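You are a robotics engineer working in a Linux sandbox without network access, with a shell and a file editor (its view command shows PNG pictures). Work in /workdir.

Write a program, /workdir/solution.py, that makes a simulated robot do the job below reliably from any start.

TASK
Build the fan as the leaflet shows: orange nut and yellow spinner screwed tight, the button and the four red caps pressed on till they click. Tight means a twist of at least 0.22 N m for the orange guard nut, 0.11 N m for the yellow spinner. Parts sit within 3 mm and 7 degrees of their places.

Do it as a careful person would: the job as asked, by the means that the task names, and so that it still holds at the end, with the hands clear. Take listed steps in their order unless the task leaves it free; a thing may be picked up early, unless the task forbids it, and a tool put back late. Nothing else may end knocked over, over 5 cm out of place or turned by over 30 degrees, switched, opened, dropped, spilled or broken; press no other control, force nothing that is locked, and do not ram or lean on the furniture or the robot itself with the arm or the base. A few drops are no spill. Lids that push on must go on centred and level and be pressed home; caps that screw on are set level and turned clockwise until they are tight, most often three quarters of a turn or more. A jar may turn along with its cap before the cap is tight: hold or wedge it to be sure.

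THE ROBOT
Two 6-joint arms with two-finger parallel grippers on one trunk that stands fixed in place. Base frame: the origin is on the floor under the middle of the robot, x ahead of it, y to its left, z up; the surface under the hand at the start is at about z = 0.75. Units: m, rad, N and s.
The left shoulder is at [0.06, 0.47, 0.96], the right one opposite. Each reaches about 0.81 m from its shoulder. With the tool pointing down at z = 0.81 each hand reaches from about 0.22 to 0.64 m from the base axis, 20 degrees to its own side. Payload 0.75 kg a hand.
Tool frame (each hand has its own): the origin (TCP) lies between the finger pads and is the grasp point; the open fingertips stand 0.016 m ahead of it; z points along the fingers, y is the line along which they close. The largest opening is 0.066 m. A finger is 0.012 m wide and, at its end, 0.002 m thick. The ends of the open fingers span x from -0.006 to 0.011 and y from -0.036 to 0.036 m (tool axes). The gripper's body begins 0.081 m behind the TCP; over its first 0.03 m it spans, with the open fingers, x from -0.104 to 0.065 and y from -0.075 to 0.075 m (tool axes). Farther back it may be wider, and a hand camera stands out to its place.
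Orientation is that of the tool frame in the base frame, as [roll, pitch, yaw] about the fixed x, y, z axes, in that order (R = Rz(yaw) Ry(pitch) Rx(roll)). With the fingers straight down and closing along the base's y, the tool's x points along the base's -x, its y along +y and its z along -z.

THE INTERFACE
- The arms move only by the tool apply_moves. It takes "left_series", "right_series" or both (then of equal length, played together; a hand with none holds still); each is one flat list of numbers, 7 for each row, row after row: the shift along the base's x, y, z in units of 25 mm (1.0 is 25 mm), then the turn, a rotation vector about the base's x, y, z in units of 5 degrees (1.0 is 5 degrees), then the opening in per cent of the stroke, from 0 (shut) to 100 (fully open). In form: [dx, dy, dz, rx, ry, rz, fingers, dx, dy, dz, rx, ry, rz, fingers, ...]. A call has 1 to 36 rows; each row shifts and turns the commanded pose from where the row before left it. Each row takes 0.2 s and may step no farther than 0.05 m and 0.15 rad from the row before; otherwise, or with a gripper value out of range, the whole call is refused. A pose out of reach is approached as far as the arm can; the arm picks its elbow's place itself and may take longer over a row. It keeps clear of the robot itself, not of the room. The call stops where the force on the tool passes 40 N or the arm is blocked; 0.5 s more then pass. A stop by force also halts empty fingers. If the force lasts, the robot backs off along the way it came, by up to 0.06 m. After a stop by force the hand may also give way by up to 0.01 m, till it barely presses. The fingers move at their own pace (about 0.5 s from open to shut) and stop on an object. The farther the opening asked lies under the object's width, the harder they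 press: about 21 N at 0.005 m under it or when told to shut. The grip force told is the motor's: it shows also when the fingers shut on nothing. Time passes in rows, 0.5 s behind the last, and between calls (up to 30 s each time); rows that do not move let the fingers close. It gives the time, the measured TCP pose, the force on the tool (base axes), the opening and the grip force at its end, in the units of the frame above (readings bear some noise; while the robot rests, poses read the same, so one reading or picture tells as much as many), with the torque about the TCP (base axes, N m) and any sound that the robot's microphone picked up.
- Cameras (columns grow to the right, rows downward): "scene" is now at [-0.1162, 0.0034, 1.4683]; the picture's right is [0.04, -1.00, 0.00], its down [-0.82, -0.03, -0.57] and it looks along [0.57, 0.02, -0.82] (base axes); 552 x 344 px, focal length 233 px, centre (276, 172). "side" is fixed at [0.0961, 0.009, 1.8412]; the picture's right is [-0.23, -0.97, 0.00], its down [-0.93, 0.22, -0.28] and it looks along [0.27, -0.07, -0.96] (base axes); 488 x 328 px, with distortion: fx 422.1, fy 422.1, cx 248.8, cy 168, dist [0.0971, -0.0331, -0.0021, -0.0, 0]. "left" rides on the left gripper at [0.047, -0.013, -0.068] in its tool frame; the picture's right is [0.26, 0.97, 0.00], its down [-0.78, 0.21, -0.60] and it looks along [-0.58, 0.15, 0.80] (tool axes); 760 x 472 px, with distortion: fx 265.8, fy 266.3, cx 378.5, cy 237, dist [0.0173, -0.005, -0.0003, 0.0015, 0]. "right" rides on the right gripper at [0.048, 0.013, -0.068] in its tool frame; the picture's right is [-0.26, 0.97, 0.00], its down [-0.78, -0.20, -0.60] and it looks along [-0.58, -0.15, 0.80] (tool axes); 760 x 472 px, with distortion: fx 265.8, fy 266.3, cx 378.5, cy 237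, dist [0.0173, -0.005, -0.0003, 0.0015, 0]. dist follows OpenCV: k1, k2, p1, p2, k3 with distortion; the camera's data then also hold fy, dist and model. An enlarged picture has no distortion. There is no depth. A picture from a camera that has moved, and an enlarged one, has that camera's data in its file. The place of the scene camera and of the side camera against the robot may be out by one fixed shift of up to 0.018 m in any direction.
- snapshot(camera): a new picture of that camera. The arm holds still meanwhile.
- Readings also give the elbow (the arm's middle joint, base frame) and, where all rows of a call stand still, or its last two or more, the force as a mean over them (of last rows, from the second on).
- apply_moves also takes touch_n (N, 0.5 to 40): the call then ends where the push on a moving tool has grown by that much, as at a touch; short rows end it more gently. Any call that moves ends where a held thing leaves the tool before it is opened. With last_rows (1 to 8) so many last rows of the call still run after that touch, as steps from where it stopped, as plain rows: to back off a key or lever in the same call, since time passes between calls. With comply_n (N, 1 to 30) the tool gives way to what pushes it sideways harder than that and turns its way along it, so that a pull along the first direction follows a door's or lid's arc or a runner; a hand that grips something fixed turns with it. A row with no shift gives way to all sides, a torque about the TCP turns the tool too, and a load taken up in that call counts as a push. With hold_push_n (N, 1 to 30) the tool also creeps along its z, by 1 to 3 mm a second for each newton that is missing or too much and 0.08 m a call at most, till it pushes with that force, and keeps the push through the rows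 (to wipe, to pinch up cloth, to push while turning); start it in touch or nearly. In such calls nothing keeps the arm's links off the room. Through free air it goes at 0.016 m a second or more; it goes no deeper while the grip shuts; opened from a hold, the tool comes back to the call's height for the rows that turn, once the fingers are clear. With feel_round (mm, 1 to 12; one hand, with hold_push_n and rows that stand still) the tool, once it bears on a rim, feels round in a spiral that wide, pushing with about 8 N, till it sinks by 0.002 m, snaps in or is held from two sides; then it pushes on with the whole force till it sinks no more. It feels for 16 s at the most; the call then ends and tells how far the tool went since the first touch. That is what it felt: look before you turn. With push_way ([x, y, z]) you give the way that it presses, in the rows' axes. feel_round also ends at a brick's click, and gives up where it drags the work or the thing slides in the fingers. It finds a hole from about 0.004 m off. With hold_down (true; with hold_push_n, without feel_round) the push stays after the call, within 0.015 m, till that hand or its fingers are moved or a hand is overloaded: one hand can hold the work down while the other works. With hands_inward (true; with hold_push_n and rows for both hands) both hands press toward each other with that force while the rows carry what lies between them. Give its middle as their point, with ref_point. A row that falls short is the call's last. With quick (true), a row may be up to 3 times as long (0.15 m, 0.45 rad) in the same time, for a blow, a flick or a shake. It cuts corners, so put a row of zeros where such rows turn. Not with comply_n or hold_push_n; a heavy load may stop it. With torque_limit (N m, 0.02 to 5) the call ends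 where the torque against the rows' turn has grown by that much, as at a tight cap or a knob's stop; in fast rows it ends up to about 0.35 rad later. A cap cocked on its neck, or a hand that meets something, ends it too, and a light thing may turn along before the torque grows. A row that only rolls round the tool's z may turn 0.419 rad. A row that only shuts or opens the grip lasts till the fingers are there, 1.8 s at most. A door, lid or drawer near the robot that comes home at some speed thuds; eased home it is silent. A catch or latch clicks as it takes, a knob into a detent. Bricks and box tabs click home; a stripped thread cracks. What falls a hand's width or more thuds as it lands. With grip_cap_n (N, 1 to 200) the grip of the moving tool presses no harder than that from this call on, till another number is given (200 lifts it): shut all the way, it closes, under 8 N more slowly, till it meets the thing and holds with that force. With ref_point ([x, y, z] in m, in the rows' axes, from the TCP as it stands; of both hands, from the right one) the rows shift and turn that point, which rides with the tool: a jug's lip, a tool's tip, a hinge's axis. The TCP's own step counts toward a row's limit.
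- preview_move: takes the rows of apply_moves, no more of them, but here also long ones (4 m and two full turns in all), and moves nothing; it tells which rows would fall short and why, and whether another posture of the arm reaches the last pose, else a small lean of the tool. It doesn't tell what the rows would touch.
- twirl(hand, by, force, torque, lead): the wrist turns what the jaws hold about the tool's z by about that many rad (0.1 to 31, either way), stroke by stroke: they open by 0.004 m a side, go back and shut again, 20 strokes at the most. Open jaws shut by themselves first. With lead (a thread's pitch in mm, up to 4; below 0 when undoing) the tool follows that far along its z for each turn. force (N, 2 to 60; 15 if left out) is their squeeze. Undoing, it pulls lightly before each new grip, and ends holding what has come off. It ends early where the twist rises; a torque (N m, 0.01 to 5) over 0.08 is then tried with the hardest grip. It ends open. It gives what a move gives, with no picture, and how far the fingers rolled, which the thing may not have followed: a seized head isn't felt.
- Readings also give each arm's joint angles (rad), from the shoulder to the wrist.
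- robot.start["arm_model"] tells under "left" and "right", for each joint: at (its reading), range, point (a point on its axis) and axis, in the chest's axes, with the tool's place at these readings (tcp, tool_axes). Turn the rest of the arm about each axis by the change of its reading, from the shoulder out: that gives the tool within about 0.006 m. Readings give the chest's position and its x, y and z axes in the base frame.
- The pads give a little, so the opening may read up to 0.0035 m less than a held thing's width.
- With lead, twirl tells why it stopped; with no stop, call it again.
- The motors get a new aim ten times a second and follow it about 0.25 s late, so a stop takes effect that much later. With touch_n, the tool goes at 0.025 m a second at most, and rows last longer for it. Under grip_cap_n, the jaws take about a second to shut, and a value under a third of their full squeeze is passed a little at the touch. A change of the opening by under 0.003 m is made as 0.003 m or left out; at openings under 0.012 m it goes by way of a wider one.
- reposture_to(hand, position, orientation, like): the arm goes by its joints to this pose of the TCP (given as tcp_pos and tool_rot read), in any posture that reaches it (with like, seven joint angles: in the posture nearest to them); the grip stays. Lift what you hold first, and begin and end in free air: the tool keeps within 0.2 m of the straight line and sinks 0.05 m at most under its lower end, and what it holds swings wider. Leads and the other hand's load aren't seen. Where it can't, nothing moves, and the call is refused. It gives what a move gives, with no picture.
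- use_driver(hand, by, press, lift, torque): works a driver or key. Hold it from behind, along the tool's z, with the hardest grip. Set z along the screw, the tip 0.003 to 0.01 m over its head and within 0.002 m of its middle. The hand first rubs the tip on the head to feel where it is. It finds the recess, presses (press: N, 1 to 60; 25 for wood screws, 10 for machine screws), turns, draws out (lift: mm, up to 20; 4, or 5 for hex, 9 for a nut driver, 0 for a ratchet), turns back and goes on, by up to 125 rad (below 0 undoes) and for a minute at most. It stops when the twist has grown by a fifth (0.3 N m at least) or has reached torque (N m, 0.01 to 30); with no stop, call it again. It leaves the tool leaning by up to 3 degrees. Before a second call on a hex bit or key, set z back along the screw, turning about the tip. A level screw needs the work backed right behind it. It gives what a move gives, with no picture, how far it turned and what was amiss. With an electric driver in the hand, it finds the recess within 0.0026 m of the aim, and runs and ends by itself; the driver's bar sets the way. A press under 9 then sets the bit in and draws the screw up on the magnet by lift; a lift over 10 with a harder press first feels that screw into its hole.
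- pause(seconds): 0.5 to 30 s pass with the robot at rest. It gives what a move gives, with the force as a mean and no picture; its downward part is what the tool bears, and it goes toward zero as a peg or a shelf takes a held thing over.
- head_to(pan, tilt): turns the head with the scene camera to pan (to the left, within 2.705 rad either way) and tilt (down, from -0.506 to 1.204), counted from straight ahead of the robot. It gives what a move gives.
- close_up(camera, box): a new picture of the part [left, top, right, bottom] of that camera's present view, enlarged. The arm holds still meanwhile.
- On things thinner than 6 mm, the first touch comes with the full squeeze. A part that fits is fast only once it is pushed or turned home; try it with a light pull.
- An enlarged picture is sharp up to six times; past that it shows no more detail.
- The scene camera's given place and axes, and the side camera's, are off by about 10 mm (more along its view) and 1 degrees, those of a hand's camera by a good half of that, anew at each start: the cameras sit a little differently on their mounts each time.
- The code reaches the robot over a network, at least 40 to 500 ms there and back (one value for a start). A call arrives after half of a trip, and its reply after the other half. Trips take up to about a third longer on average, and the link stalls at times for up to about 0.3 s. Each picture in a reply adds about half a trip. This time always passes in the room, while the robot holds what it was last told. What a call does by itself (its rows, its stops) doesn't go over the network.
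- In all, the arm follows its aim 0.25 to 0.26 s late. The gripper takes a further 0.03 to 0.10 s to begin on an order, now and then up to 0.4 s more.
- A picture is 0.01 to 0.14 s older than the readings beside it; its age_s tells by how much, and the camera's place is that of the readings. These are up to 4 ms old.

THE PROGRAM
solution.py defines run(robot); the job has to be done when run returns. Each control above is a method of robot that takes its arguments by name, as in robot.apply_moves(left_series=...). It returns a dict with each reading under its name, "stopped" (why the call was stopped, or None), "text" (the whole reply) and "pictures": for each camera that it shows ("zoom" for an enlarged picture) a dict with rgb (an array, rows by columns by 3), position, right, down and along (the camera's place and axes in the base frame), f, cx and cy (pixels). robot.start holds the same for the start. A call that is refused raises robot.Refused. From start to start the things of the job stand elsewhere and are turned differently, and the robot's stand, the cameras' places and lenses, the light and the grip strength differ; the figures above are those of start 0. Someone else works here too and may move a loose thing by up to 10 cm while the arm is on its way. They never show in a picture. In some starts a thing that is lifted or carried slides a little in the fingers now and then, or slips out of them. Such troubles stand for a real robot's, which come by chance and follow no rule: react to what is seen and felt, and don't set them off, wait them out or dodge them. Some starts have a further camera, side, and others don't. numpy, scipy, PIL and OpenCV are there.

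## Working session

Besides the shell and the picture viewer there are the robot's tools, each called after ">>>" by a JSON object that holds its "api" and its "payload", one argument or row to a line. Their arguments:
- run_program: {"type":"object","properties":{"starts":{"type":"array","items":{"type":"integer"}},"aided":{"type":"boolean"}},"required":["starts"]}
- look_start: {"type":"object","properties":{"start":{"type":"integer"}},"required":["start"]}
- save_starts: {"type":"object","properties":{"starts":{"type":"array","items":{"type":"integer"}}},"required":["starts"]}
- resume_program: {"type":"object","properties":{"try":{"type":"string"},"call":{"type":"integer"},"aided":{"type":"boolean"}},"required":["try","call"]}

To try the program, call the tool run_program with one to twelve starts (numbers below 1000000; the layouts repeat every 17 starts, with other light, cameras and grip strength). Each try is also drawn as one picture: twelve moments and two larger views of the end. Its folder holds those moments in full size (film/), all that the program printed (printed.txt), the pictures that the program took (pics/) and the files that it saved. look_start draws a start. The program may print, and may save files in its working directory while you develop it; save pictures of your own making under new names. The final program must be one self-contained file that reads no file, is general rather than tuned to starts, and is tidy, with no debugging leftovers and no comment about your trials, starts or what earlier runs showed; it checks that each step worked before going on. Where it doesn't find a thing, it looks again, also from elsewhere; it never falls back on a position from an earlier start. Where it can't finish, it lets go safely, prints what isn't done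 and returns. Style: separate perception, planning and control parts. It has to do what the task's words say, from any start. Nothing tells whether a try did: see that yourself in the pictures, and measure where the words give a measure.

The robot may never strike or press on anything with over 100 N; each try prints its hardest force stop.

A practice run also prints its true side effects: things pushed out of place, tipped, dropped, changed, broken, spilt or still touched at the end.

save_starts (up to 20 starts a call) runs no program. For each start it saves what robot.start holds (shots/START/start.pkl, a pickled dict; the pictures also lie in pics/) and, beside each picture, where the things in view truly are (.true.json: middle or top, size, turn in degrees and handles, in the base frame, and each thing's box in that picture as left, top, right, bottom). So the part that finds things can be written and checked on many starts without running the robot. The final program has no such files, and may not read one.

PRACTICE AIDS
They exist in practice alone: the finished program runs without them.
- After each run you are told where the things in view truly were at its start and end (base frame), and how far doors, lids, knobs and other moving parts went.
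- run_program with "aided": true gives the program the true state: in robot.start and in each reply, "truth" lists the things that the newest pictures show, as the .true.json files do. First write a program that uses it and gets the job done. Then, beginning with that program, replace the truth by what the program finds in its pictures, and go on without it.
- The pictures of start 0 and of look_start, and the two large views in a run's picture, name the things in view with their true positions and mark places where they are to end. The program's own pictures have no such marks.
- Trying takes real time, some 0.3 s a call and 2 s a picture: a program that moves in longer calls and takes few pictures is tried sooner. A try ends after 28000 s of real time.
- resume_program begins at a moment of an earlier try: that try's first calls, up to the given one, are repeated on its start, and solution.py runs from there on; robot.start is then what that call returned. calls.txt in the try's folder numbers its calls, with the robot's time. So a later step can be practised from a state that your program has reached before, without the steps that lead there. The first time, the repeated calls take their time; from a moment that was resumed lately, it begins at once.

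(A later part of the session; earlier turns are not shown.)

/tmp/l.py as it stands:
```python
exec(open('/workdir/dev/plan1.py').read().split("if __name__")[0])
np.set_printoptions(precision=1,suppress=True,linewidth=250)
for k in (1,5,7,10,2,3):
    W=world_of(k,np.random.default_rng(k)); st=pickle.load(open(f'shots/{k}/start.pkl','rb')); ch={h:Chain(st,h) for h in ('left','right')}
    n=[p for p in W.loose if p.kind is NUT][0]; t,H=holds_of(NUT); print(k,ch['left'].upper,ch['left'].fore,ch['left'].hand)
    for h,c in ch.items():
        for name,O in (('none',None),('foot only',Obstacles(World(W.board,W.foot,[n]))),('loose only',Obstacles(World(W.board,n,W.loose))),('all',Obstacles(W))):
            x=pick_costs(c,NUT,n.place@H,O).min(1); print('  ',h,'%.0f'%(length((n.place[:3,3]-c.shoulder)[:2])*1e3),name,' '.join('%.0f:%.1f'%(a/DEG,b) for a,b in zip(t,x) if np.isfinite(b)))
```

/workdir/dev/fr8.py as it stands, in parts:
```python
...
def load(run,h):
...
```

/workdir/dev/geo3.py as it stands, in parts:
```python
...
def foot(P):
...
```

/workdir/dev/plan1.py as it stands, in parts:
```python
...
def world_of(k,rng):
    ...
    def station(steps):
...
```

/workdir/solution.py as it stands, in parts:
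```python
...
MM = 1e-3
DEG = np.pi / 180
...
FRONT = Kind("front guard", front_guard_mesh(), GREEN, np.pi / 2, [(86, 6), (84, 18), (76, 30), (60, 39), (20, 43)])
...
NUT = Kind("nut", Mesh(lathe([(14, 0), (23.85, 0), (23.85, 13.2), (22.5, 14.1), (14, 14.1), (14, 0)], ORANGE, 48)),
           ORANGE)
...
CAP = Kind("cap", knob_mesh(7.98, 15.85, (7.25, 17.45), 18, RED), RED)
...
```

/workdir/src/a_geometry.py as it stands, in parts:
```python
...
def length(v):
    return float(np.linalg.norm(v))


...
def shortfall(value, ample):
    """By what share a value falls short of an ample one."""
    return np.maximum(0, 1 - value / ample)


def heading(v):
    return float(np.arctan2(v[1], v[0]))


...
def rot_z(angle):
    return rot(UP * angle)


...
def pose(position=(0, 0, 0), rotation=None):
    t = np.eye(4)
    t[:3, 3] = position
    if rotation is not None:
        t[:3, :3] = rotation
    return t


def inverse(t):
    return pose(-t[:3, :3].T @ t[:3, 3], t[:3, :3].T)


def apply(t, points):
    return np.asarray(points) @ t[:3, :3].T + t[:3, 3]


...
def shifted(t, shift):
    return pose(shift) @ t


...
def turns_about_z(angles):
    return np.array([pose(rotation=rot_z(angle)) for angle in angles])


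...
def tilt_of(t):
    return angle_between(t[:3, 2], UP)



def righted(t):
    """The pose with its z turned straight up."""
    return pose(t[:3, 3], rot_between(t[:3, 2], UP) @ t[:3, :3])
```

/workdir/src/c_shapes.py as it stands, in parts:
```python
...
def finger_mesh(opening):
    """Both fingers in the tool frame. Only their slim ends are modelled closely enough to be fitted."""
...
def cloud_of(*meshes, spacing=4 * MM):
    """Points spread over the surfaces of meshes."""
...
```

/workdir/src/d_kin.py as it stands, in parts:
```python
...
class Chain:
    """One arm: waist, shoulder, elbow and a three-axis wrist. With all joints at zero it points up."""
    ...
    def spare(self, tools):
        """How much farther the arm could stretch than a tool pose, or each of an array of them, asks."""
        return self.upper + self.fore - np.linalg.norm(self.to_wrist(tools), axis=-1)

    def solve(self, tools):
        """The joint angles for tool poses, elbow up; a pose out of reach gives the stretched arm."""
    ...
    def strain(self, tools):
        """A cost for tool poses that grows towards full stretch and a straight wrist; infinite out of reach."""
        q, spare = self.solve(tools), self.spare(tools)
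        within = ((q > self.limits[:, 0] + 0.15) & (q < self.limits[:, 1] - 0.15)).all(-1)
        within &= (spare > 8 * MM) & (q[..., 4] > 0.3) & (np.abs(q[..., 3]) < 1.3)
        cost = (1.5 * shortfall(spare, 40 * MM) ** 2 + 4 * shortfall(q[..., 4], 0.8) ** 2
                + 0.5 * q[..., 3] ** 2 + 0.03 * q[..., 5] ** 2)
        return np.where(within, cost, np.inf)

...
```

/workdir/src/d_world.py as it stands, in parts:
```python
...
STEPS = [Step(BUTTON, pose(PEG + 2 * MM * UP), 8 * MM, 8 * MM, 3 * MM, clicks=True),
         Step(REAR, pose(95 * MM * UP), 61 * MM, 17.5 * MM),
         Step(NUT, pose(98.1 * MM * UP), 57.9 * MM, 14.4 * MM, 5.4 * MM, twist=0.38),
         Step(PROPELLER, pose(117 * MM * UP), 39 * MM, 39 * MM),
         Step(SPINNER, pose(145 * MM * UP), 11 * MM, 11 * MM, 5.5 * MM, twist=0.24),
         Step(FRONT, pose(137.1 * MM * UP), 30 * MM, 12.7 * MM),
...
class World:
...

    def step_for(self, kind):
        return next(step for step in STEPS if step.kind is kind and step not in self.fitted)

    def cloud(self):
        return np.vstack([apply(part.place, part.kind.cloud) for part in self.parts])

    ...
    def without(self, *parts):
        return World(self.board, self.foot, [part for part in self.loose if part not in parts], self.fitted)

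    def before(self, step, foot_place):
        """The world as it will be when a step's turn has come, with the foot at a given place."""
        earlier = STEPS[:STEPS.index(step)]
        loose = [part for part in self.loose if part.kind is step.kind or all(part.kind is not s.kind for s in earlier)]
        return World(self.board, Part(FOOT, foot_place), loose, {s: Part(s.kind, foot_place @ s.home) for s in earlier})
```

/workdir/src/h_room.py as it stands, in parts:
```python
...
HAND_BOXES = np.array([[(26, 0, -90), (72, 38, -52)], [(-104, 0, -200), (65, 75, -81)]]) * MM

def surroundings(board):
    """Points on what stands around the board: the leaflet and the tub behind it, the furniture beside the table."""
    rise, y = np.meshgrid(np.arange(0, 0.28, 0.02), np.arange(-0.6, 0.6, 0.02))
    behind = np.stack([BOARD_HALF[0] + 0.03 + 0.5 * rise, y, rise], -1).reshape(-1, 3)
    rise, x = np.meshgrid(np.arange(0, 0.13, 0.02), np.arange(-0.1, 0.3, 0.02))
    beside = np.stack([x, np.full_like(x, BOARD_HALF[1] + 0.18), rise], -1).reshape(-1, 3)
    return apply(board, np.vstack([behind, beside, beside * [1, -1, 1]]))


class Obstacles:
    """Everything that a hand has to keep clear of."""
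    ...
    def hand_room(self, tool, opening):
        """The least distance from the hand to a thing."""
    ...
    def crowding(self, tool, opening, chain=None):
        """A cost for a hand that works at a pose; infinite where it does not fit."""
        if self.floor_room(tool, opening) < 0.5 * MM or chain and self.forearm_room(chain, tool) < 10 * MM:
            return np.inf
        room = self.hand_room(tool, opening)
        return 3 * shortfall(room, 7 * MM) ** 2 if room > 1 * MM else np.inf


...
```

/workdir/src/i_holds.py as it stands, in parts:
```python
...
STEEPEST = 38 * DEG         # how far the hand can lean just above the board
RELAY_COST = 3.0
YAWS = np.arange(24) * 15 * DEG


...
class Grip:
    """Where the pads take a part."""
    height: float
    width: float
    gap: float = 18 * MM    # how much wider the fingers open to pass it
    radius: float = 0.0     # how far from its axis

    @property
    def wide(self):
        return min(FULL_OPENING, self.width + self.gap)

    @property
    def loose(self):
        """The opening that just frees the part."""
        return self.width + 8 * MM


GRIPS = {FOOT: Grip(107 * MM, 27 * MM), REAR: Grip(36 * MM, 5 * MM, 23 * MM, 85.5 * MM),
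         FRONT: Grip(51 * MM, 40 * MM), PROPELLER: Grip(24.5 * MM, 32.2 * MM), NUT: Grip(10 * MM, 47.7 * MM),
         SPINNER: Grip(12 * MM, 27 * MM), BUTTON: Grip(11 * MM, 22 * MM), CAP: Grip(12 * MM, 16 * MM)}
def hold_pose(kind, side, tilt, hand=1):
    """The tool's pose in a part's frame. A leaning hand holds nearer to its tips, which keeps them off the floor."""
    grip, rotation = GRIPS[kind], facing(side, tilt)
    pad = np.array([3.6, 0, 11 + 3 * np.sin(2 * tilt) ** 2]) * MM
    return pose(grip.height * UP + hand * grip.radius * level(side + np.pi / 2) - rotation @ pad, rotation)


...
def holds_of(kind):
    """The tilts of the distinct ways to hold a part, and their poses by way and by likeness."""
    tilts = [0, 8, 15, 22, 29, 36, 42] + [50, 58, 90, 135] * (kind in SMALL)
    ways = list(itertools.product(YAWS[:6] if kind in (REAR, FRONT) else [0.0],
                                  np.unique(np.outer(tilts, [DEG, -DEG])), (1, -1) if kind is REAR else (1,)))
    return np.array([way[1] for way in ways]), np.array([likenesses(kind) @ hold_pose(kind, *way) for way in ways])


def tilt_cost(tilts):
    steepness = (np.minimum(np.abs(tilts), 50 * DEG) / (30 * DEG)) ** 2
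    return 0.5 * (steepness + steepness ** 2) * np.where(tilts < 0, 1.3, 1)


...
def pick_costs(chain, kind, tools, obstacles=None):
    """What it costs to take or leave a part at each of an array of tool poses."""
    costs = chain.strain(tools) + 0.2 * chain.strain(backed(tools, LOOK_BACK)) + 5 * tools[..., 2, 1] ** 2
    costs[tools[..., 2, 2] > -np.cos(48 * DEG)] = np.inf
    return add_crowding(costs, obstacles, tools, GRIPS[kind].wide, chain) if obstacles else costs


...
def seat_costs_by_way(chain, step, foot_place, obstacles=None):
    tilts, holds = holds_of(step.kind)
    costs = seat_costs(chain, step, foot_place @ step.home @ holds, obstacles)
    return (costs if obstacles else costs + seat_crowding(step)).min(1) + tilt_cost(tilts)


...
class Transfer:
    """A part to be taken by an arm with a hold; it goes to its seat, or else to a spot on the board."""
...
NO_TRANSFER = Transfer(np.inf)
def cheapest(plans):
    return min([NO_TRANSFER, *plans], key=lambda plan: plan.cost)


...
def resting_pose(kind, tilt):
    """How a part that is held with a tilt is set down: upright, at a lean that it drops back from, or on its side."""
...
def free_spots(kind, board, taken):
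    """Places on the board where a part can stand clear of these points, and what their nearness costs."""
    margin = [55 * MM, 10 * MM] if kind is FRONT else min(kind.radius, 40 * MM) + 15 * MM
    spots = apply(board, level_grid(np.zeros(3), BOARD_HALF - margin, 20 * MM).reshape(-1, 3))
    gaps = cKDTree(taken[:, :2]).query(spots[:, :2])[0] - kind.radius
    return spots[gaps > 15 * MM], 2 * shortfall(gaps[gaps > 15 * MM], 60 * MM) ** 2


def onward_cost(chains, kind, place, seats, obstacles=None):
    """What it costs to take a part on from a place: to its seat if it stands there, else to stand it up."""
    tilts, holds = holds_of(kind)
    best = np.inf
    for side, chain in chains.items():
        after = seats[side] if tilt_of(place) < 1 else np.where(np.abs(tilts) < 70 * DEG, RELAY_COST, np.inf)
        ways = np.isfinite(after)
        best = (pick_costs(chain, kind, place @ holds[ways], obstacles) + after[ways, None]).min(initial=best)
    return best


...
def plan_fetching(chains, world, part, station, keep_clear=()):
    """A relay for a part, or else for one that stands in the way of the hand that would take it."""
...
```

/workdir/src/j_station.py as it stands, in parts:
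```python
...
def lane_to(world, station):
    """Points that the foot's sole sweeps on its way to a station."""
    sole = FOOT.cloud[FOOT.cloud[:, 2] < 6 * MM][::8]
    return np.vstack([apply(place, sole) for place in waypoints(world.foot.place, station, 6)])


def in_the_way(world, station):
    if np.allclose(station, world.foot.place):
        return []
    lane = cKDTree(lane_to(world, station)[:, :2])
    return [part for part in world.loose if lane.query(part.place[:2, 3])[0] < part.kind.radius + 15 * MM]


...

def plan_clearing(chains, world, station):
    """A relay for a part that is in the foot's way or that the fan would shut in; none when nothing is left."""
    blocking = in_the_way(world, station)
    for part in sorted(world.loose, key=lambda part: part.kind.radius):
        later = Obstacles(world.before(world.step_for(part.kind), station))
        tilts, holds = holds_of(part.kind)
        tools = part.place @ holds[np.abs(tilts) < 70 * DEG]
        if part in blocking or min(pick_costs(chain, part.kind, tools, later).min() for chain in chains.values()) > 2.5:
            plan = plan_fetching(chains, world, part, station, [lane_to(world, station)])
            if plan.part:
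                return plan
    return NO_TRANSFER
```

```bash
cd /workdir; python3 - <<'E'
s=open('src/d_kin.py').read()
s=s.replace('''        within = ((q > self.limits[:, 0] + 0.15) & (q < self.limits[:, 1] - 0.15)).all(-1)
        within &= (spare > 8 * MM) & (q[..., 4] > 0.3) & (np.abs(q[..., 3]) < 1.3)
        cost = (1.5 * shortfall(spare, 40 * MM) ** 2 + 4 * shortfall(q[..., 4], 0.8) ** 2
                + 0.5 * q[..., 3] ** 2 + 0.03 * q[..., 5] ** 2)
''','''        play = np.minimum(q - self.limits[:, 0], self.limits[:, 1] - q).min(-1)
        within = (play > 0.05) & (spare > 8 * MM) & (q[..., 4] > 0.3) & (np.abs(q[..., 3]) < 1.3)
        cost = (1.5 * shortfall(spare, 40 * MM) ** 2 + 2 * shortfall(play, 0.25) ** 2
                + 4 * shortfall(q[..., 4], 0.8) ** 2 + 0.5 * q[..., 3] ** 2 + 0.03 * q[..., 5] ** 2)
''')
s=s.replace("grows towards full stretch and a straight wrist; infinite out of reach","grows towards the arm's limits and is infinite beyond them")
open('src/d_kin.py','w').write(s)
E
python3 /tmp/l.py | grep -v "left [78]"; cat > /tmp/l2.py <<'E'
exec(open('/workdir/dev/plan1.py').read().split("if __name__")[0])
st=pickle.load(open(f'shots/0/start.pkl','rb')); c=Chain(st,'right'); print(c.crank,c.limits.T)
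for t in (0,15,22,29,36,42,46):
    for z in (0.757,0.9):
        r=[x for x in np.arange(.15,.8,.002) if np.isfinite(c.strain(pose([.06+x,-.47,z])@hold_pose(NUT,0,t*DEG)))]
        T=pose([.06+r[-1],-.47,z])@hold_pose(NUT,0,t*DEG); print(t,z,round(r[0],3),round(r[-1],3),c.solve(T).round(2),round(c.spare(T),3),end=' | ')
    print()
E
python3 /tmp/l2.py
```

```text
1 0.30581645265376023 0.3000116399700678 0.19974688984561625
   left 693 none -42:1.1 -36:1.0 -29:1.9 36:0.8 42:1.0
   left 693 foot only 
   left 693 loose only -42:1.1 -36:1.0 -29:1.9 36:0.8 42:1.0
   left 693 all 
   right 717 none -42:1.9 42:1.8
   right 717 foot only -42:1.9 42:1.8
   right 717 loose only 
   right 717 all 
5 0.305852399042414 0.29999914999879584 0.19975577588645588
   right 709 none -42:1.6 -36:2.0 36:1.7 42:1.5
   right 709 foot only -42:1.6 -36:2.0 36:1.7 42:1.5
   right 709 loose only 
   right 709 all 
7 0.30585476945766277 0.3000606771971296 0.19975069461706507
   right 679 none -42:1.0 -36:0.7 -29:0.7 29:0.6 36:0.5 42:0.9
   right 679 foot only -42:1.0 -36:0.7 -29:0.7 29:0.6 36:0.5 42:0.9
   right 679 loose only -42:2.2 -36:0.7 -29:0.7 29:0.6 36:0.5 42:1.0
   right 679 all -42:2.2 -36:0.7 -29:0.7 29:0.6 36:0.5 42:1.0
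10 0.30585436076668904 0.2999510126670687 0.19974658945774268
   right 683 none -42:1.1 -36:0.7 -29:0.9 29:0.9 36:0.6 42:0.9
   right 683 foot only -42:1.1 -36:0.7 -29:0.9 29:0.9 36:0.6 42:0.9
   right 683 loose only -36:0.7 -29:0.9 29:0.9 36:0.7 42:0.9
   right 683 all -36:0.7 -29:0.9 29:0.9 36:0.7 42:0.9
2 0.3058282688045693 0.2999255074180921 0.19974531283612137
   left 692 none -42:1.2 -36:0.9 -29:2.0 36:0.8 42:1.2
   left 692 foot only -42:1.2 -36:1.7 -29:2.0 36:0.8 42:1.2
   left 692 loose only -42:1.2 -36:0.9 -29:2.0 36:0.8 42:1.2
   left 692 all -42:1.2 -36:1.7 -29:2.0 36:0.8 42:1.8
   right 672 none -42:0.8 -36:0.6 -29:0.5 -22:2.0 29:0.3 36:0.5 42:0.7
   right 672 foot only -42:0.8 -36:0.6 -29:0.5 -22:2.0 29:0.3 36:0.5 42:0.7
   right 672 loose only -42:1.0 -36:0.6 -29:0.5 -22:2.0 29:0.3 36:0.8
   right 672 all -42:1.0 -36:0.6 -29:0.5 -22:2.0 29:0.3 36:0.8
3 0.3058774591237478 0.3000524287520433 0.19975172089371346
   right 684 none -42:1.0 -36:0.8 -29:1.0 29:1.0 36:0.6 42:0.9
   right 684 foot only -42:1.0 -36:0.8 -29:1.0 29:1.0 36:0.6 42:0.9
   right 684 loose only -42:1.1 -36:0.8 -29:1.4 29:1.0 36:0.6 42:0.9
   right 684 all -42:1.1 -36:0.8 -29:1.4 29:1.0 36:0.6 42:0.9
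0.1958639736253649 [[-3.054 -1.815  0.035 -3.054 -1.833 -3.054]
 [ 3.054  1.222  3.107  3.054  2.199  3.054]]
0 0.757 0.15 0.592 [-0.    1.17  0.56  0.    1.42 -0.  ] 0.01 | 0 0.9 0.15 0.572 [-0.    0.94  0.52  0.    1.68 -0.  ] 0.008 | 
15 0.757 0.362 0.646 [-0.    1.17  0.58  0.    1.14 -0.  ] 0.011 | 15 0.9 0.15 0.628 [-0.    0.95  0.53  0.    1.4  -0.  ] 0.009 | 
22 0.757 0.46 0.67 [-0.    1.17  0.59  0.    0.99 -0.  ] 0.012 | 22 0.9 0.15 0.654 [-0.    0.95  0.55  0.    1.26 -0.  ] 0.009 | 
29 0.757 0.546 0.692 [-0.    1.17  0.62  0.    0.84 -0.  ] 0.014 | 29 0.9 0.15 0.68 [-0.    0.96  0.55  0.    1.12 -0.  ] 0.01 | 
36 0.757 0.624 0.71 [-0.    1.16  0.69  0.    0.66 -0.  ] 0.018 | 36 0.9 0.15 0.706 [-0.    0.99  0.54  0.    0.98 -0.  ] 0.009 | 
42 0.757 0.68 0.724 [-0.    1.17  0.73  0.    0.52 -0.  ] 0.021 | 42 0.9 0.15 0.726 [-0.    1.01  0.55  0.    0.85 -0.  ] 0.01 | 
46 0.757 0.712 0.732 [-0.    1.17  0.76  0.    0.41 -0.  ] 0.024 | 46 0.9 0.152 0.74 [-0.    1.04  0.53  0.    0.77 -0.  ] 0.008 | 
```

```bash
cd /workdir; sed -i 's/(np.abs(q\[..., 3\]) < 1.3)/(np.abs(q[..., 3]) < 2.4)/; s/0.5 \* q\[..., 3\] \*\* 2/0.35 * q[..., 3] ** 2/' src/d_kin.py; sed -i 's/tilts = \[0, 8, 15, 22, 29, 36, 42\] + \[50, 58, 90, 135\]/tilts = [0, 8, 15, 22, 28, 33, 38, 42] + [52, 58, 90, 135]/' src/i_holds.py
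export OMP_NUM_THREADS=1 OPENBLAS_NUM_THREADS=1; (timeout 570 python3 dev/plan1.py 0 1 2 3 4 5 6 7 > tmp/a.txt 2>&1 & timeout 570 python3 dev/plan1.py 8 9 10 11 12 13 14 15 16 > tmp/b.txt 2>&1; wait); cat tmp/a.txt tmp/b.txt | sed 's/ c0\.[0-9]//g'
```

```text
0 34s butto:r t-8 S(358,-35 d193 a18 L587 R527) BLOCKED cap D[foot:r t28 c1.5->(358,-35)] rear :l t0 nut:r t8 prope:l t15 spinn:r t-22 c2.2 front:r t0 cap:r t0 cap:r t-15 cap:r t-15 c1.3 FAIL cap cap:x t180
1 29s S(408,69 d147 a36 L531 R642) D[foot:l t15->(408,69)] butto:l t-8 rear :l t0 FAIL nut nut:x t180 prope:l t0 spinn:r t28 c1.1 front:r t28 c2.1 cap:l t-38 c3.6 cap:r t-22 c1.3 cap:r t8 R[cap:l t58 c7.3->(395,260)] cap:l t-15 c1.1
2 37s butto:l t-22 c1.1 S(408,-66 d261 a-18 L639 R533) R[cap:r t15 c1.8->(375,-200)] R[cap:r t0 c1.8->(455,-200)] R[spinn:l t15 c1.7->(615,280)] R[nut:l t33 c4.7->(395,520)] D[foot:l t22->(408,-66)] rear :l t15 nut:l t-22 c1.3 prope:l t28 c1.1 spinn:l t28 c1.0 front:r t8 cap:r t-8 cap:r t0 cap:r t-15 c2.3 cap:r t-15 c1.3
3 28s butto:l t-8 S(407,-43 d166 a-18 L619 R551) R[spinn:r t0->(414,-237)] D[foot:l t22->(407,-43)] rear :l t8 nut:r t-28 c4.0 prope:l t22 spinn:r t8 front:r t8 cap:r t0 cap:r t0 cap:r t-22 c2.8 cap:r t-15 c1.7
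4 35s S(358,4 d170 a0 L553 R560) R[spinn:l t0->(505,230)] D[foot:l t15->(358,4)] butto:l t22 rear :l t0 nut:r t-22 c2.7 prope:l t8 spinn:l t8 front:r t15 cap:l t-8 cap:r t-15 c1.3 cap:r t-8 R[cap:r t58 c6.2->(325,-250)] cap:r t-8
5 25s butto:r t22 S(458,-106 d183 a18 L700 R539) R[spinn:r t15 c1.5->(425,-260)] D[foot:l t38 c2.6->(458,-106)] rear :l t33 c2.2 FAIL nut nut:x t180 prope:l t38 c3.2 spinn:r t-8 front:r t8 cap:r t0 cap:r t-15 cap:r t-22 c2.5 cap:r t-38 c3.3
6 36s butto:r t-8 S(358,-70 d131 a0 L617 R499) R[spinn:r t0->(385,-240)] D[foot:r t15->(358,-70)] rear :l t8 nut:r t0 prope:l t22 spinn:r t0 front:r t0 cap:r t0 cap:r t-8 cap:r t15 c1.0 cap:r t0
7 34s butto:l t-33 c3.4 S(408,-71 d177 a-36 L643 R529) R[cap:r t90 c9.3->(387,-226)L] R[cap:r t0 c1.4->(475,-230)] R[spinn:r t0 c1.3->(515,-190)] D[foot:l t22->(408,-71)] rear :l t15 FAIL nut nut:x t180 prope:l t28 c1.2 spinn:r t0 front:r t15 cap:r t-15 c1.0 cap:r t-15 c1.1 cap:r t-8 R[cap:r t58 c5.8->(455,-250)] cap:r t0
8 25s butto:r t22 S(458,-96 d166 a18 L692 R546) R[spinn:r t0->(485,-270)] R[nut:r t22 c1.6->(545,-230)] D[foot:l t38 c3.1->(458,-96)] rear :l t28 c1.9 nut:r t-8 prope:l t38 c2.8 spinn:r t8 front:r t8 cap:r t0 cap:r t-15 c1.2 cap:r t-22 c2.9 cap:r t-28 c1.5
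9 37s butto:r t-8 S(358,-70 d131 a0 L617 R499) R[spinn:r t0->(405,-240)] D[foot:r t15->(358,-70)] rear :l t8 nut:r t15 prope:l t22 spinn:r t0 front:r t0 cap:r t-8 cap:r t-8 cap:r t15 c1.0 cap:r t-8
10 32s butto:l t-8 S(408,-41 d198 a-18 L618 R552) R[cap:r t0->(455,-230)] R[spinn:r t0->(395,-230)] R[nut:r t33 c4.8->(575,-90)] D[foot:l t22->(408,-41)] rear :l t8 nut:r t22 c2.1 prope:l t22 spinn:r t8 front:r t15 cap:r t0 cap:r t0 cap:r t-22 c3.1 cap:r t-15 c1.8
11 35s butto:l t42 c4.9 S(358,-65 d177 a0 L613 R503) R[cap:r t0->(465,-250)] R[spinn:r t-8->(385,-310)] D[foot:r t28 c1.2->(358,-65)] rear :l t8 nut:r t0 prope:l t22 spinn:r t-8 front:r t0 cap:r t0 cap:r t0 cap:r t-8 cap:r t-15 c2.5
12 36s butto:l t-8 S(358,54 d235 a-18 L511 R603) R[cap:l t0->(505,300)] R[spinn:l t8->(565,320)] D[foot:l t15->(358,54)] rear :l t0 nut:r t-22 c2.5 prope:l t0 spinn:l t0 front:r t22 c1.4 cap:r t0 cap:r t-8 cap:l t0 R[cap:r t-8 c2.9->(325,-140)] cap:l t33 c2.6
13 41s butto:l t-8 S(358,-36 d234 a-18 L588 R526) R[cap:r t8 c1.1->(405,-200)] R[cap:r t0 c1.1->(325,-200)] D[foot:l t15->(358,-36)] rear :l t0 nut:l t-28 c3.4 prope:l t15 spinn:l t15 front:r t8 cap:r t-8 cap:r t-8 cap:r t-15 c1.4 cap:r t-15
14 39s butto:l t22 S(358,-11 d176 a18 L566 R547) R[spinn:r t0->(385,-190)] D[foot:l t8->(358,-11)] rear :l t0 nut:r t22 prope:l t8 spinn:r t8 front:r t8 cap:r t-8 cap:r t-8 c1.0 R[cap:r t33 c6.5->(545,-30)] cap:l t38 c4.2 cap:r t-22 c1.5
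15 33s butto:r t15 S(387,-46 d145 a18 L611 R536) R[spinn:r t-8->(325,-240)] D[foot:l t15->(387,-46)] rear :l t0 nut:r t-22 c2.2 prope:l t22 spinn:r t0 front:r t8 cap:r t0 cap:r t-8 cap:l t-8 cap:r t-8
16 36s butto:l t15 S(387,-96 d145 a0 L653 R497) R[spinn:r t-8->(365,-350)] D[foot:r t22->(387,-96)] rear :l t22 nut:r t22 c1.1 prope:l t28 c1.4 spinn:r t-8 front:r t0 cap:r t0 cap:r t-8 cap:r t-15 c3.8 cap:l t-15 c1.0
```

```bash
cd /workdir; cat > /tmp/l.py <<'E'
exec(open('/workdir/dev/plan1.py').read().split("if __name__")[0])
np.set_printoptions(precision=1,suppress=True,linewidth=250)
old=plan_relay
def plan_relay(chains, world, part, station, keep_clear=()):
    p=old(chains, world, part, station, keep_clear); kind=part.kind; step=world.step_for(kind); t,H=holds_of(kind)
    rest, later = world.without(part), world.before(step, station).without(part)
    sp,c=free_spots(kind, world.board, np.vstack([rest.cloud(), later.cloud(), *keep_clear]))
    print('   relay',kind.name,len(world.loose),p.cost,'spots',len(sp),[(h,' '.join('%.0f:%.1f'%(a/DEG,b) for a,b in zip(t,pick_costs(c,kind,part.place@H,Obstacles(world)).min(1)) if np.isfinite(b))) for h,c in chains.items()])
    return p
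for k,S,kind,i in ((0,(358,-35,18),CAP,0),(1,(408,69,36),NUT,0),(5,(458,-106,18),NUT,0),(7,(408,-71,-36),NUT,0)):
    W=world_of(k,np.random.default_rng(k)); st=pickle.load(open(f'shots/{k}/start.pkl','rb')); ch={h:Chain(st,h) for h in ('left','right')}
    n=[p for p in W.loose if p.kind is kind][i]; S=pose([S[0]*MM,S[1]*MM,BOARD_TOP],rot_z(heading(W.foot.place[:3,0])+S[2]*DEG)); print(k,n.place[:3,2:].T*1e3)
    plan_fetching(ch,W,n,S,[lane_to(W,S)])
E
python3 /tmp/l.py
```

```text
0 [[-643.9 -765.1    0. ]
 [ 280.8 -141.1  758. ]]
   relay cap 10 inf spots 143 [('left', ''), ('right', '')]
   relay cap 1 inf spots 348 [('left', ''), ('right', '')]
1 [[   0.    0. 1000.]
 [ 585.   18.  757.]]
   relay nut 10 inf spots 44 [('left', ''), ('right', '')]
   relay nut 1 6.335443023748265 spots 278 [('left', ''), ('right', '-42:1.9 42:1.8')]
   relay front guard 10 inf spots 0 [('left', ''), ('right', '-42:1.3 -38:1.2 -33:1.1 -28:1.0 -22:1.0 -15:0.9 -8:0.9 8:0.7 15:0.8 22:0.8 28:0.8 33:0.9 38:1.0 42:1.1 -42:1.2 -38:1.1 -33:1.0 -28:1.0 -22:1.0 -15:1.1 -8:1.0 8:0.7 15:0.8 22:0.7 28:0.9 33:0.9 38:0.9 42:1.0 -33:3.1 -28:3.0 8:0.7 15:0.7 22:0.6 28:1.0 33:1.8 -42:1.9 -38:1.6 -33:1.4 -28:1.4 -22:1.2 -15:1.4 -8:1.6 8:0.7 15:0.8 22:0.7 28:1.1 33:1.3 38:1.4 42:1.6 -42:1.2 -38:1.1 -33:1.0 -28:1.0 -22:1.0 -15:0.9 -8:0.9 8:0.7 15:0.8 22:0.8 28:0.8 33:0.9 38:0.9 42:1.0 -42:1.3 -38:1.2 -33:1.1 -28:1.0 -22:1.0 -15:1.0 -8:1.0 8:0.8 15:0.8 22:0.8 28:0.8 33:0.9 38:1.0 42:1.1')]
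5 [[   0.    0. 1000.]
 [ 670. -108.  757.]]
   relay nut 10 inf spots 39 [('left', ''), ('right', '')]
   relay nut 1 4.078054328802845 spots 240 [('left', ''), ('right', '-42:1.6 -38:1.6 38:1.4 42:1.5')]
   relay spinner 10 1.5272541532540969 spots 77 [('left', ''), ('right', '-42:1.8 -38:0.4 -33:0.3 -28:0.3 -22:0.2 -15:0.3 -8:1.9 15:0.1 22:0.0 28:0.1 33:0.2 38:0.3 42:0.4')]
7 [[   0.    0. 1000.]
 [ 586.  -41.  757.]]
   relay nut 10 3.2337058541784995 spots 44 [('left', ''), ('right', '-42:2.0 -38:1.8 -33:0.7 -28:0.8 28:0.8 33:0.4 38:0.6 42:0.8')]
```

```bash
cd /workdir; python3 - <<'E'
s=open('src/i_holds.py').read()
s=s.replace("gap: float = 18 * MM ","gap: float = 14 * MM ")
s=s.replace("margin = [55 * MM, 10 * MM] if kind is FRONT","margin = [55 * MM, -61 * MM] if kind is FRONT")
a=s.index('def onward_cost')
s=s[:a]+'''class Prospect:
    """How a part could be taken on from one place or another once its turn has come, with the foot at a station."""

    def __init__(self, chains, world, part, station):
        steps = world.steps_for(part.kind)
        self.chains, self.kind = chains, part.kind
        self.world = world.before(steps[0], station).without(part)
        self.obstacles = Obstacles(self.world)
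        self.seats = {side: np.min([seat_costs_by_way(chain, step, station) for step in steps], 0)
                      for side, chain in chains.items()}

    def cost(self, place, exact=True):
        """The cost of taking it to its seat if it stands, else of standing it up."""
        tilts, holds = holds_of(self.kind)
        best = np.inf
        for side, chain in self.chains.items():
            after = self.seats[side] if tilt_of(place) < 1 else np.where(np.abs(tilts) < 70 * DEG, RELAY_COST, np.inf)
            ways = np.isfinite(after)
            picks = pick_costs(chain, self.kind, place @ holds[ways], self.obstacles if exact else None)
            best = (picks + after[ways, None]).min(initial=best)
        return best


def relay_options(chain, side, part, picks, spots, spot_costs):
    """Ways for an arm to set a part down, costed as if nothing else stood near the spot."""
    tilts, holds = holds_of(part.kind)
    ways = np.flatnonzero(np.isfinite(picks.min(1)))
    if not len(ways):
        return
    chosen = holds[ways, np.argmin(picks[ways], 1)]
    tools = turns_about_z(YAWS) @ np.array([resting_pose(part.kind, tilts[way]) @ holds[way, 0] for way in ways])[:, None]
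    for spot, spot_cost in zip(spots, spot_costs):
        costs = pick_costs(chain, part.kind, shifted(tools, spot)) + (picks.min(1) + tilt_cost(tilts))[ways, None]
        for way, turn in zip(*np.unravel_index(np.argsort(costs, None)[:24:4], costs.shape)):
            place = shifted(tools[way, turn], spot) @ inverse(chosen[way])
            yield Transfer(costs[way, turn] + spot_cost, side, part, chosen[way], place)


def plan_relay(chains, world, part, station, keep_clear=()):
    """The best way to set a part down so that it can be fitted when the foot is at a station."""
    kind, prospect, rest = part.kind, Prospect(chains, world, part, station), world.without(part)
    now, meanwhile = Obstacles(world), Obstacles(rest)
    spots, costs = free_spots(kind, world.board, np.vstack([rest.cloud(), prospect.world.cloud(), *keep_clear]))
    costs += np.linalg.norm(spots - part.place[:3, 3], axis=1) + [prospect.cost(pose(spot), False) for spot in spots]
    options = [plan for side, chain in chains.items() for plan in relay_options(
        chain, side, part, pick_costs(chain, kind, part.place @ holds_of(kind)[1], now), spots, costs)]
    plans = []
    for plan in sorted(options, key=lambda plan: plan.cost):
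        if len(plans) == 20 or plan.cost >= cheapest(plans).cost:
            break
        plan.cost += meanwhile.crowding(plan.spot @ plan.hold, GRIPS[kind].wide, chains[plan.side])
        if np.isfinite(plan.cost):
            settled = plan.spot if tilt_of(plan.spot) > 1 else righted(plan.spot)
            plan.cost += prospect.cost(settled) - min(prospect.cost(settled, False), RELAY_COST)
            plans += [plan] * bool(np.isfinite(plan.cost))
    return cheapest(plans)


def plan_fetching(chains, world, part, station, keep_clear=()):
    """A relay for a part, or else for one that stands in the way of the hand that would take it."""
    plan = plan_relay(chains, world, part, station, keep_clear)
    if plan.part:
        return plan
    plan = plan_relay(chains, World(world.board, world.foot, [part], world.fitted), part, station, keep_clear)
    if not plan.part:
        return plan
    tool = part.place @ plan.hold
    hand = apply(tool, HAND_CLOUD)
    for other in sorted(world.without(part).loose, key=lambda other: length((other.place - part.place)[:3, 3])):
        if Obstacles(World(world.board, other, []), walls=False).hand_room(tool, GRIPS[part.kind].wide) < 5 * MM:
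            low = hand[hand[:, 2] < BOARD_TOP + other.kind.height]
            plan = plan_relay(chains, world, other, station, [low, *keep_clear])
            if plan.part:
                return plan
    return NO_TRANSFER
'''
open('src/i_holds.py','w').write(s)
s=open('src/h_room.py').read()
s=s.replace('''

def surroundings''','''HAND_CLOUD = np.vstack([cloud_of(finger_mesh(50 * MM), spacing=10 * MM)] + [
    np.stack(np.meshgrid(*np.linspace([low[0], -high[1], low[2]], high, 8).T), -1).reshape(-1, 3)
    for low, high in HAND_BOXES])


def surroundings''')
open('src/h_room.py','w').write(s)
s=open('src/d_world.py').read()
s=s.replace('''    def step_for(self, kind):
        return next(step for step in STEPS if step.kind is kind and step not in self.fitted)
''','''    def steps_for(self, kind):
        """The steps that a part may be used for: the one whose turn it is, else all that are left of its kind."""
        left = [step for step in STEPS if step not in self.fitted]
        return left[:1] if left[0].kind is kind else [step for step in left if step.kind is kind]
''')
open('src/d_world.py','w').write(s)
s=open('src/j_station.py').read()
a=s.index('def plan_clearing')
s=s[:a]+'''def plan_clearing(chains, world, station):
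    """A relay for a part that is in the foot's way or hard to fit from where it is; none when nothing is left."""
    blocking, lane = in_the_way(world, station), [lane_to(world, station)]
    for part in sorted(world.loose, key=lambda part: part.kind.radius):
        usable = part not in blocking and tilt_of(part.place) < 1
        cost = Prospect(chains, world, part, station).cost(part.place) if usable else np.inf
        if cost > RELAY_COST:
            plan = (plan_relay if np.isfinite(cost) else plan_fetching)(chains, world, part, station, lane)
            if plan.cost + 1 < cost:
                return plan
    return NO_TRANSFER
'''
open('src/j_station.py','w').write(s)
s=open('dev/plan1.py').read()
s=s.replace(".cost<5",".cost<2.5")
open('dev/plan1.py','w').write(s)
E
export OMP_NUM_THREADS=1 OPENBLAS_NUM_THREADS=1; (timeout 570 python3 dev/plan1.py 0 1 2 3 4 5 6 7 > tmp/a.txt 2>&1 & timeout 570 python3 dev/plan1.py 8 9 10 11 12 13 14 15 16 > tmp/b.txt 2>&1; wait); cat tmp/a.txt tmp/b.txt | sed 's/ c0\.[0-9]//g'
```

```text
0 30s butto:r t-8 S(358,-35 d193 a18 L587 R527) R[spinn:r t0->(465,-190)] R[cap:r t-90 c7.4->(316,-208)L] R[cap:r t90 c5.9->(319,-184)L] R[cap:r t90 c5.9->(319,-184)L] R[cap:r t90 c5.9->(319,-184)L] R[cap:r t90 c5.9->(319,-184)L] R[cap:r t90 c5.9->(319,-184)L] R[cap:r t90 c5.9->(319,-184)L] R[cap:r t90 c5.9->(319,-184)L] D[foot:r t28 c1.5->(358,-35)] rear :l t0 nut:r t8 prope:l t15 spinn:r t0 front:r t8 cap:r t0 cap:r t-15 cap:r t-15 c1.3 R[cap:r t58 c5.9->(385,-230)] cap:r t0
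1 20s S(408,69 d147 a36 L531 R642) R[cap:l t58 c6.4->(575,260)] D[foot:l t15->(408,69)] butto:l t-8 rear :l t0 FAIL nut nut:x t180 prope:l t0 spinn:r t28 c1.1 front:r t28 c2.1 cap:l t0 cap:r t-22 c1.3 cap:r t8 R[cap:l t-38 c4.8->(415,280)] cap:l t-15 c1.1
2 27s butto:l t-22 c1.1 S(408,-66 d261 a-18 L639 R533) R[cap:l t0->(555,300)] R[cap:r t0 c1.2->(375,-200)] R[spinn:l t15 c1.9->(615,280)] R[nut:l t33 c4.7->(395,520)] D[foot:l t22->(408,-66)] rear :l t15 nut:l t-22 c1.3 prope:l t28 c1.1 spinn:l t28 c1.0 front:r t8 cap:r t-8 cap:r t0 cap:r t-15 c2.3 cap:l t8
3 20s butto:l t-8 S(407,-43 d166 a-18 L619 R551) R[spinn:r t0->(414,-237)] R[nut:r t33 c2.8->(594,-117)] D[foot:l t22->(407,-43)] rear :l t8 nut:r t22 prope:l t22 spinn:r t8 front:r t8 c1.0 cap:r t0 cap:r t0 cap:r t-22 c2.8 cap:r t-15 c1.7
4 24s S(358,4 d170 a0 L553 R560) R[cap:r t58 c6.4->(325,-250)] R[spinn:l t0->(505,230)] D[foot:l t15->(358,4)] butto:l t22 rear :l t0 nut:r t-22 c2.1 prope:l t8 spinn:l t8 front:r t15 c1.1 cap:l t-8 cap:r t-15 c1.3 cap:r t-8 cap:r t-8
5 19s butto:r t22 S(458,-106 d183 a18 L700 R539) R[cap:r t0->(425,-260)] R[spinn:r t15 c1.7->(485,-300)] R[front:r t8->(645,-400)] R[nut:r t38 c4.2->(605,-220)] D[foot:l t38 c2.6->(458,-106)] rear :l t33 c2.2 nut:r t15 prope:l t38 c3.2 spinn:r t0 front:r t8 cap:r t0 cap:r t-15 cap:r t-22 c2.5 cap:r t-8
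6 27s butto:r t-8 S(358,-70 d131 a0 L617 R499) R[spinn:r t0->(385,-240)] D[foot:r t15->(358,-70)] rear :l t8 nut:r t0 prope:l t22 spinn:r t0 front:r t0 cap:r t0 cap:r t-8 cap:r t15 c1.0 cap:r t0
7 24s S(408,-71 d177 a-36 L643 R529) R[cap:r t90 c6.3->(387,-226)L] R[cap:r t90 c5.8->(387,-226)L] R[cap:r t90 c5.8->(387,-226)L] R[cap:r t90 c5.8->(387,-226)L] R[cap:r t90 c5.8->(387,-226)L] R[cap:r t90 c5.8->(387,-226)L] R[cap:r t90 c5.8->(387,-226)L] R[cap:r t90 c5.8->(387,-226)L] R[cap:r t90 c5.8->(387,-226)L] BLOCKED button D[foot:l t22->(408,-71)] FAIL button butto:x t180 rear :l t15 FAIL nut nut:x t180 prope:l t28 c1.2 FAIL spinner spinn:x t180 front:r t15 cap:r t-15 c1.0 cap:r t-15 c2.2 R[cap:r t58 c5.8->(455,-250)] cap:r t0 FAIL cap cap:x t180
8 20s butto:r t22 S(458,-96 d166 a18 L692 R546) R[spinn:r t0->(485,-270)] R[nut:r t22 c1.6->(625,-210)] D[foot:l t38 c3.2->(458,-96)] rear :l t28 c1.9 nut:r t15 prope:l t38 c2.8 spinn:r t8 front:r t8 c1.0 cap:r t0 cap:r t-15 c1.2 cap:r t-22 c2.9 cap:r t-28 c1.5
9 25s butto:r t-8 S(358,-70 d131 a0 L617 R499) R[spinn:r t0->(405,-240)] D[foot:r t15->(358,-70)] rear :l t8 nut:r t15 prope:l t22 spinn:r t0 front:r t0 cap:r t-8 cap:r t-8 cap:r t15 c1.0 cap:r t-8
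10 22s butto:l t-8 S(408,-41 d198 a-18 L618 R552) R[cap:r t0->(455,-230)] R[spinn:r t0->(395,-230)] R[nut:r t33 c4.8->(575,-90)] D[foot:l t22->(408,-41)] rear :l t8 nut:r t22 c2.1 prope:l t22 spinn:r t8 front:r t15 cap:r t0 cap:r t0 cap:r t-22 c3.1 cap:r t-15 c1.8
11 26s S(358,-81 d182 a0 L626 R490) R[cap:r t0->(465,-250)] R[spinn:r t-8->(385,-310)] D[foot:r t28 c1.5->(358,-81)] butto:r t-15 rear :l t8 nut:r t0 prope:l t22 spinn:r t-8 front:r t0 cap:r t0 cap:r t-8 cap:r t-8 cap:r t-8 c2.8
12 24s butto:l t-8 S(358,54 d235 a-18 L511 R603) R[cap:l t0->(505,300)] R[spinn:l t8->(565,320)] D[foot:l t15->(358,54)] rear :l t0 nut:r t-22 c2.5 prope:l t0 spinn:l t0 front:r t22 c1.5 cap:r t0 cap:r t-8 cap:l t0 R[cap:r t-8 c2.9->(325,-140)] cap:l t33 c2.6
13 26s butto:l t-8 S(358,-36 d234 a-18 L588 R526) R[cap:l t15->(565,280)] R[cap:r t0->(405,-200)] D[foot:l t15->(358,-36)] rear :l t0 nut:l t-28 c2.7 prope:l t15 spinn:l t15 front:r t8 cap:r t-8 cap:r t-8 cap:r t-15 c1.5 cap:l t0
14 29s butto:l t22 S(358,-11 d176 a18 L566 R547) R[spinn:r t0->(425,-170)] D[foot:l t8->(358,-11)] rear :l t0 nut:r t22 prope:l t8 spinn:r t8 front:r t8 cap:r t-8 cap:r t-8 R[cap:r t38 c6.9->(565,-10)] cap:l t33 c3.3 cap:r t-22 c1.5
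15 25s butto:r t15 S(387,-46 d145 a18 L611 R536) R[spinn:r t-8->(325,-240)] D[foot:l t15->(387,-46)] rear :l t0 nut:r t-22 c2.2 prope:l t22 spinn:r t0 front:r t8 cap:r t0 cap:r t-8 cap:l t-8 cap:r t-8
16 26s butto:l t15 S(387,-96 d145 a0 L653 R497) R[spinn:r t-8->(365,-350)] D[foot:r t22 c1.0->(387,-96)] rear :l t22 nut:r t22 c1.1 prope:l t28 c1.4 spinn:r t-8 front:r t0 cap:r t0 cap:r t-8 cap:r t-15 c3.8 cap:l t-15 c1.0
```

```bash
cd /workdir; python3 - <<'E'
s=open('src/i_holds.py').read()
s=s.replace("np.where(np.abs(tilts) < 70 * DEG, RELAY_COST, np.inf)","np.where(np.abs(tilts) < 70 * DEG, LYING_COST, np.inf)")
s=s.replace("RELAY_COST = 3.0\n","RELAY_COST = 3.0\nLYING_COST = 12.0\n")
s=s.replace('''    for spot, spot_cost in zip(spots, spot_costs):
        costs = pick_costs(chain, part.kind, shifted(tools, spot)) + (picks.min(1) + tilt_cost(tilts))[ways, None]
''','''    way_costs = picks.min(1) + tilt_cost(tilts) + LYING_COST * (np.abs(tilts) > 70 * DEG)
    for spot, spot_cost in zip(spots, spot_costs):
        costs = pick_costs(chain, part.kind, shifted(tools, spot)) + way_costs[ways, None]
''')
s=s.replace('''            plan.cost += prospect.cost(settled) - min(prospect.cost(settled, False), RELAY_COST)
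''','''            plan.cost += prospect.cost(settled) - min(prospect.cost(settled, False), LYING_COST)
''')
open('src/i_holds.py','w').write(s)
s=open('src/j_station.py').read()
s=s.replace('''        usable = part not in blocking and tilt_of(part.place) < 1
        cost = Prospect(chains, world, part, station).cost(part.place) if usable else np.inf
''','''        cost = np.inf if part in blocking else Prospect(chains, world, part, station).cost(part.place)
''')
open('src/j_station.py','w').write(s)
E
cat > /tmp/l.py <<'E'
exec(open('/workdir/dev/plan1.py').read().split("if __name__")[0])
np.set_printoptions(precision=1,suppress=True,linewidth=250)
old=plan_relay
def plan_relay(chains, world, part, station, keep_clear=()):
    p=old(chains, world, part, station, keep_clear); kind=part.kind; t,H=holds_of(kind); P=Prospect(chains,world,part,station)
    sp,c=free_spots(kind, world.board, np.vstack([world.without(part).cloud(), P.world.cloud(), *keep_clear]))
    print('   relay',kind.name,len(world.loose),p.cost,'spots',len(sp),sp[:5,:2].tolist(),[P.cost(pose(x),False) for x in sp[:5]],{h:x.min() for h,x in P.seats.items()})
    return p
for k,S,kind,i in ((1,(408,69,36),NUT,0),):
    W=world_of(k,np.random.default_rng(k)); st=pickle.load(open(f'shots/{k}/start.pkl','rb')); ch={h:Chain(st,h) for h in ('left','right')}
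    n=[p for p in W.loose if p.kind is kind][i]; S=pose([S[0]*MM,S[1]*MM,BOARD_TOP],rot_z(heading(W.foot.place[:3,0])+S[2]*DEG)); print(k,n.place[:3,2:].T*1e3)
    plan_fetching(ch,W,n,S,[lane_to(W,S)])
E
python3 /tmp/l.py
```

```text
1 [[   0.    0. 1000.]
 [ 585.   18.  757.]]
   relay nut 10 inf spots 44 [[0.595, -0.01999999999999999], [0.515, 0.0], [0.535, 0.0], [0.5549999999999999, 0.0], [0.575, 0.0]] [np.float64(inf), np.float64(1.0581943485382947), np.float64(1.843124635458708), np.float64(2.581556952055066), np.float64(inf)] {'left': np.float64(6.994316105400115e-05), 'right': np.float64(1.2509594333746192)}
   relay nut 1 6.341848195451584 spots 278 [[0.395, -0.19999999999999998], [0.415, -0.19999999999999998], [0.435, -0.19999999999999998], [0.455, -0.19999999999999998], [0.475, -0.19999999999999998]] [np.float64(1.3105308143379246), np.float64(1.3108363644599101), np.float64(1.310917401268987), np.float64(1.334120196488554), np.float64(1.3587719993366405)] {'left': np.float64(6.994316105400115e-05), 'right': np.float64(1.2509594333746192)}
   relay front guard 10 inf spots 0 [] [] {'left': np.float64(0.03814186589927072), 'right': np.float64(1.2192901788934845)}
```

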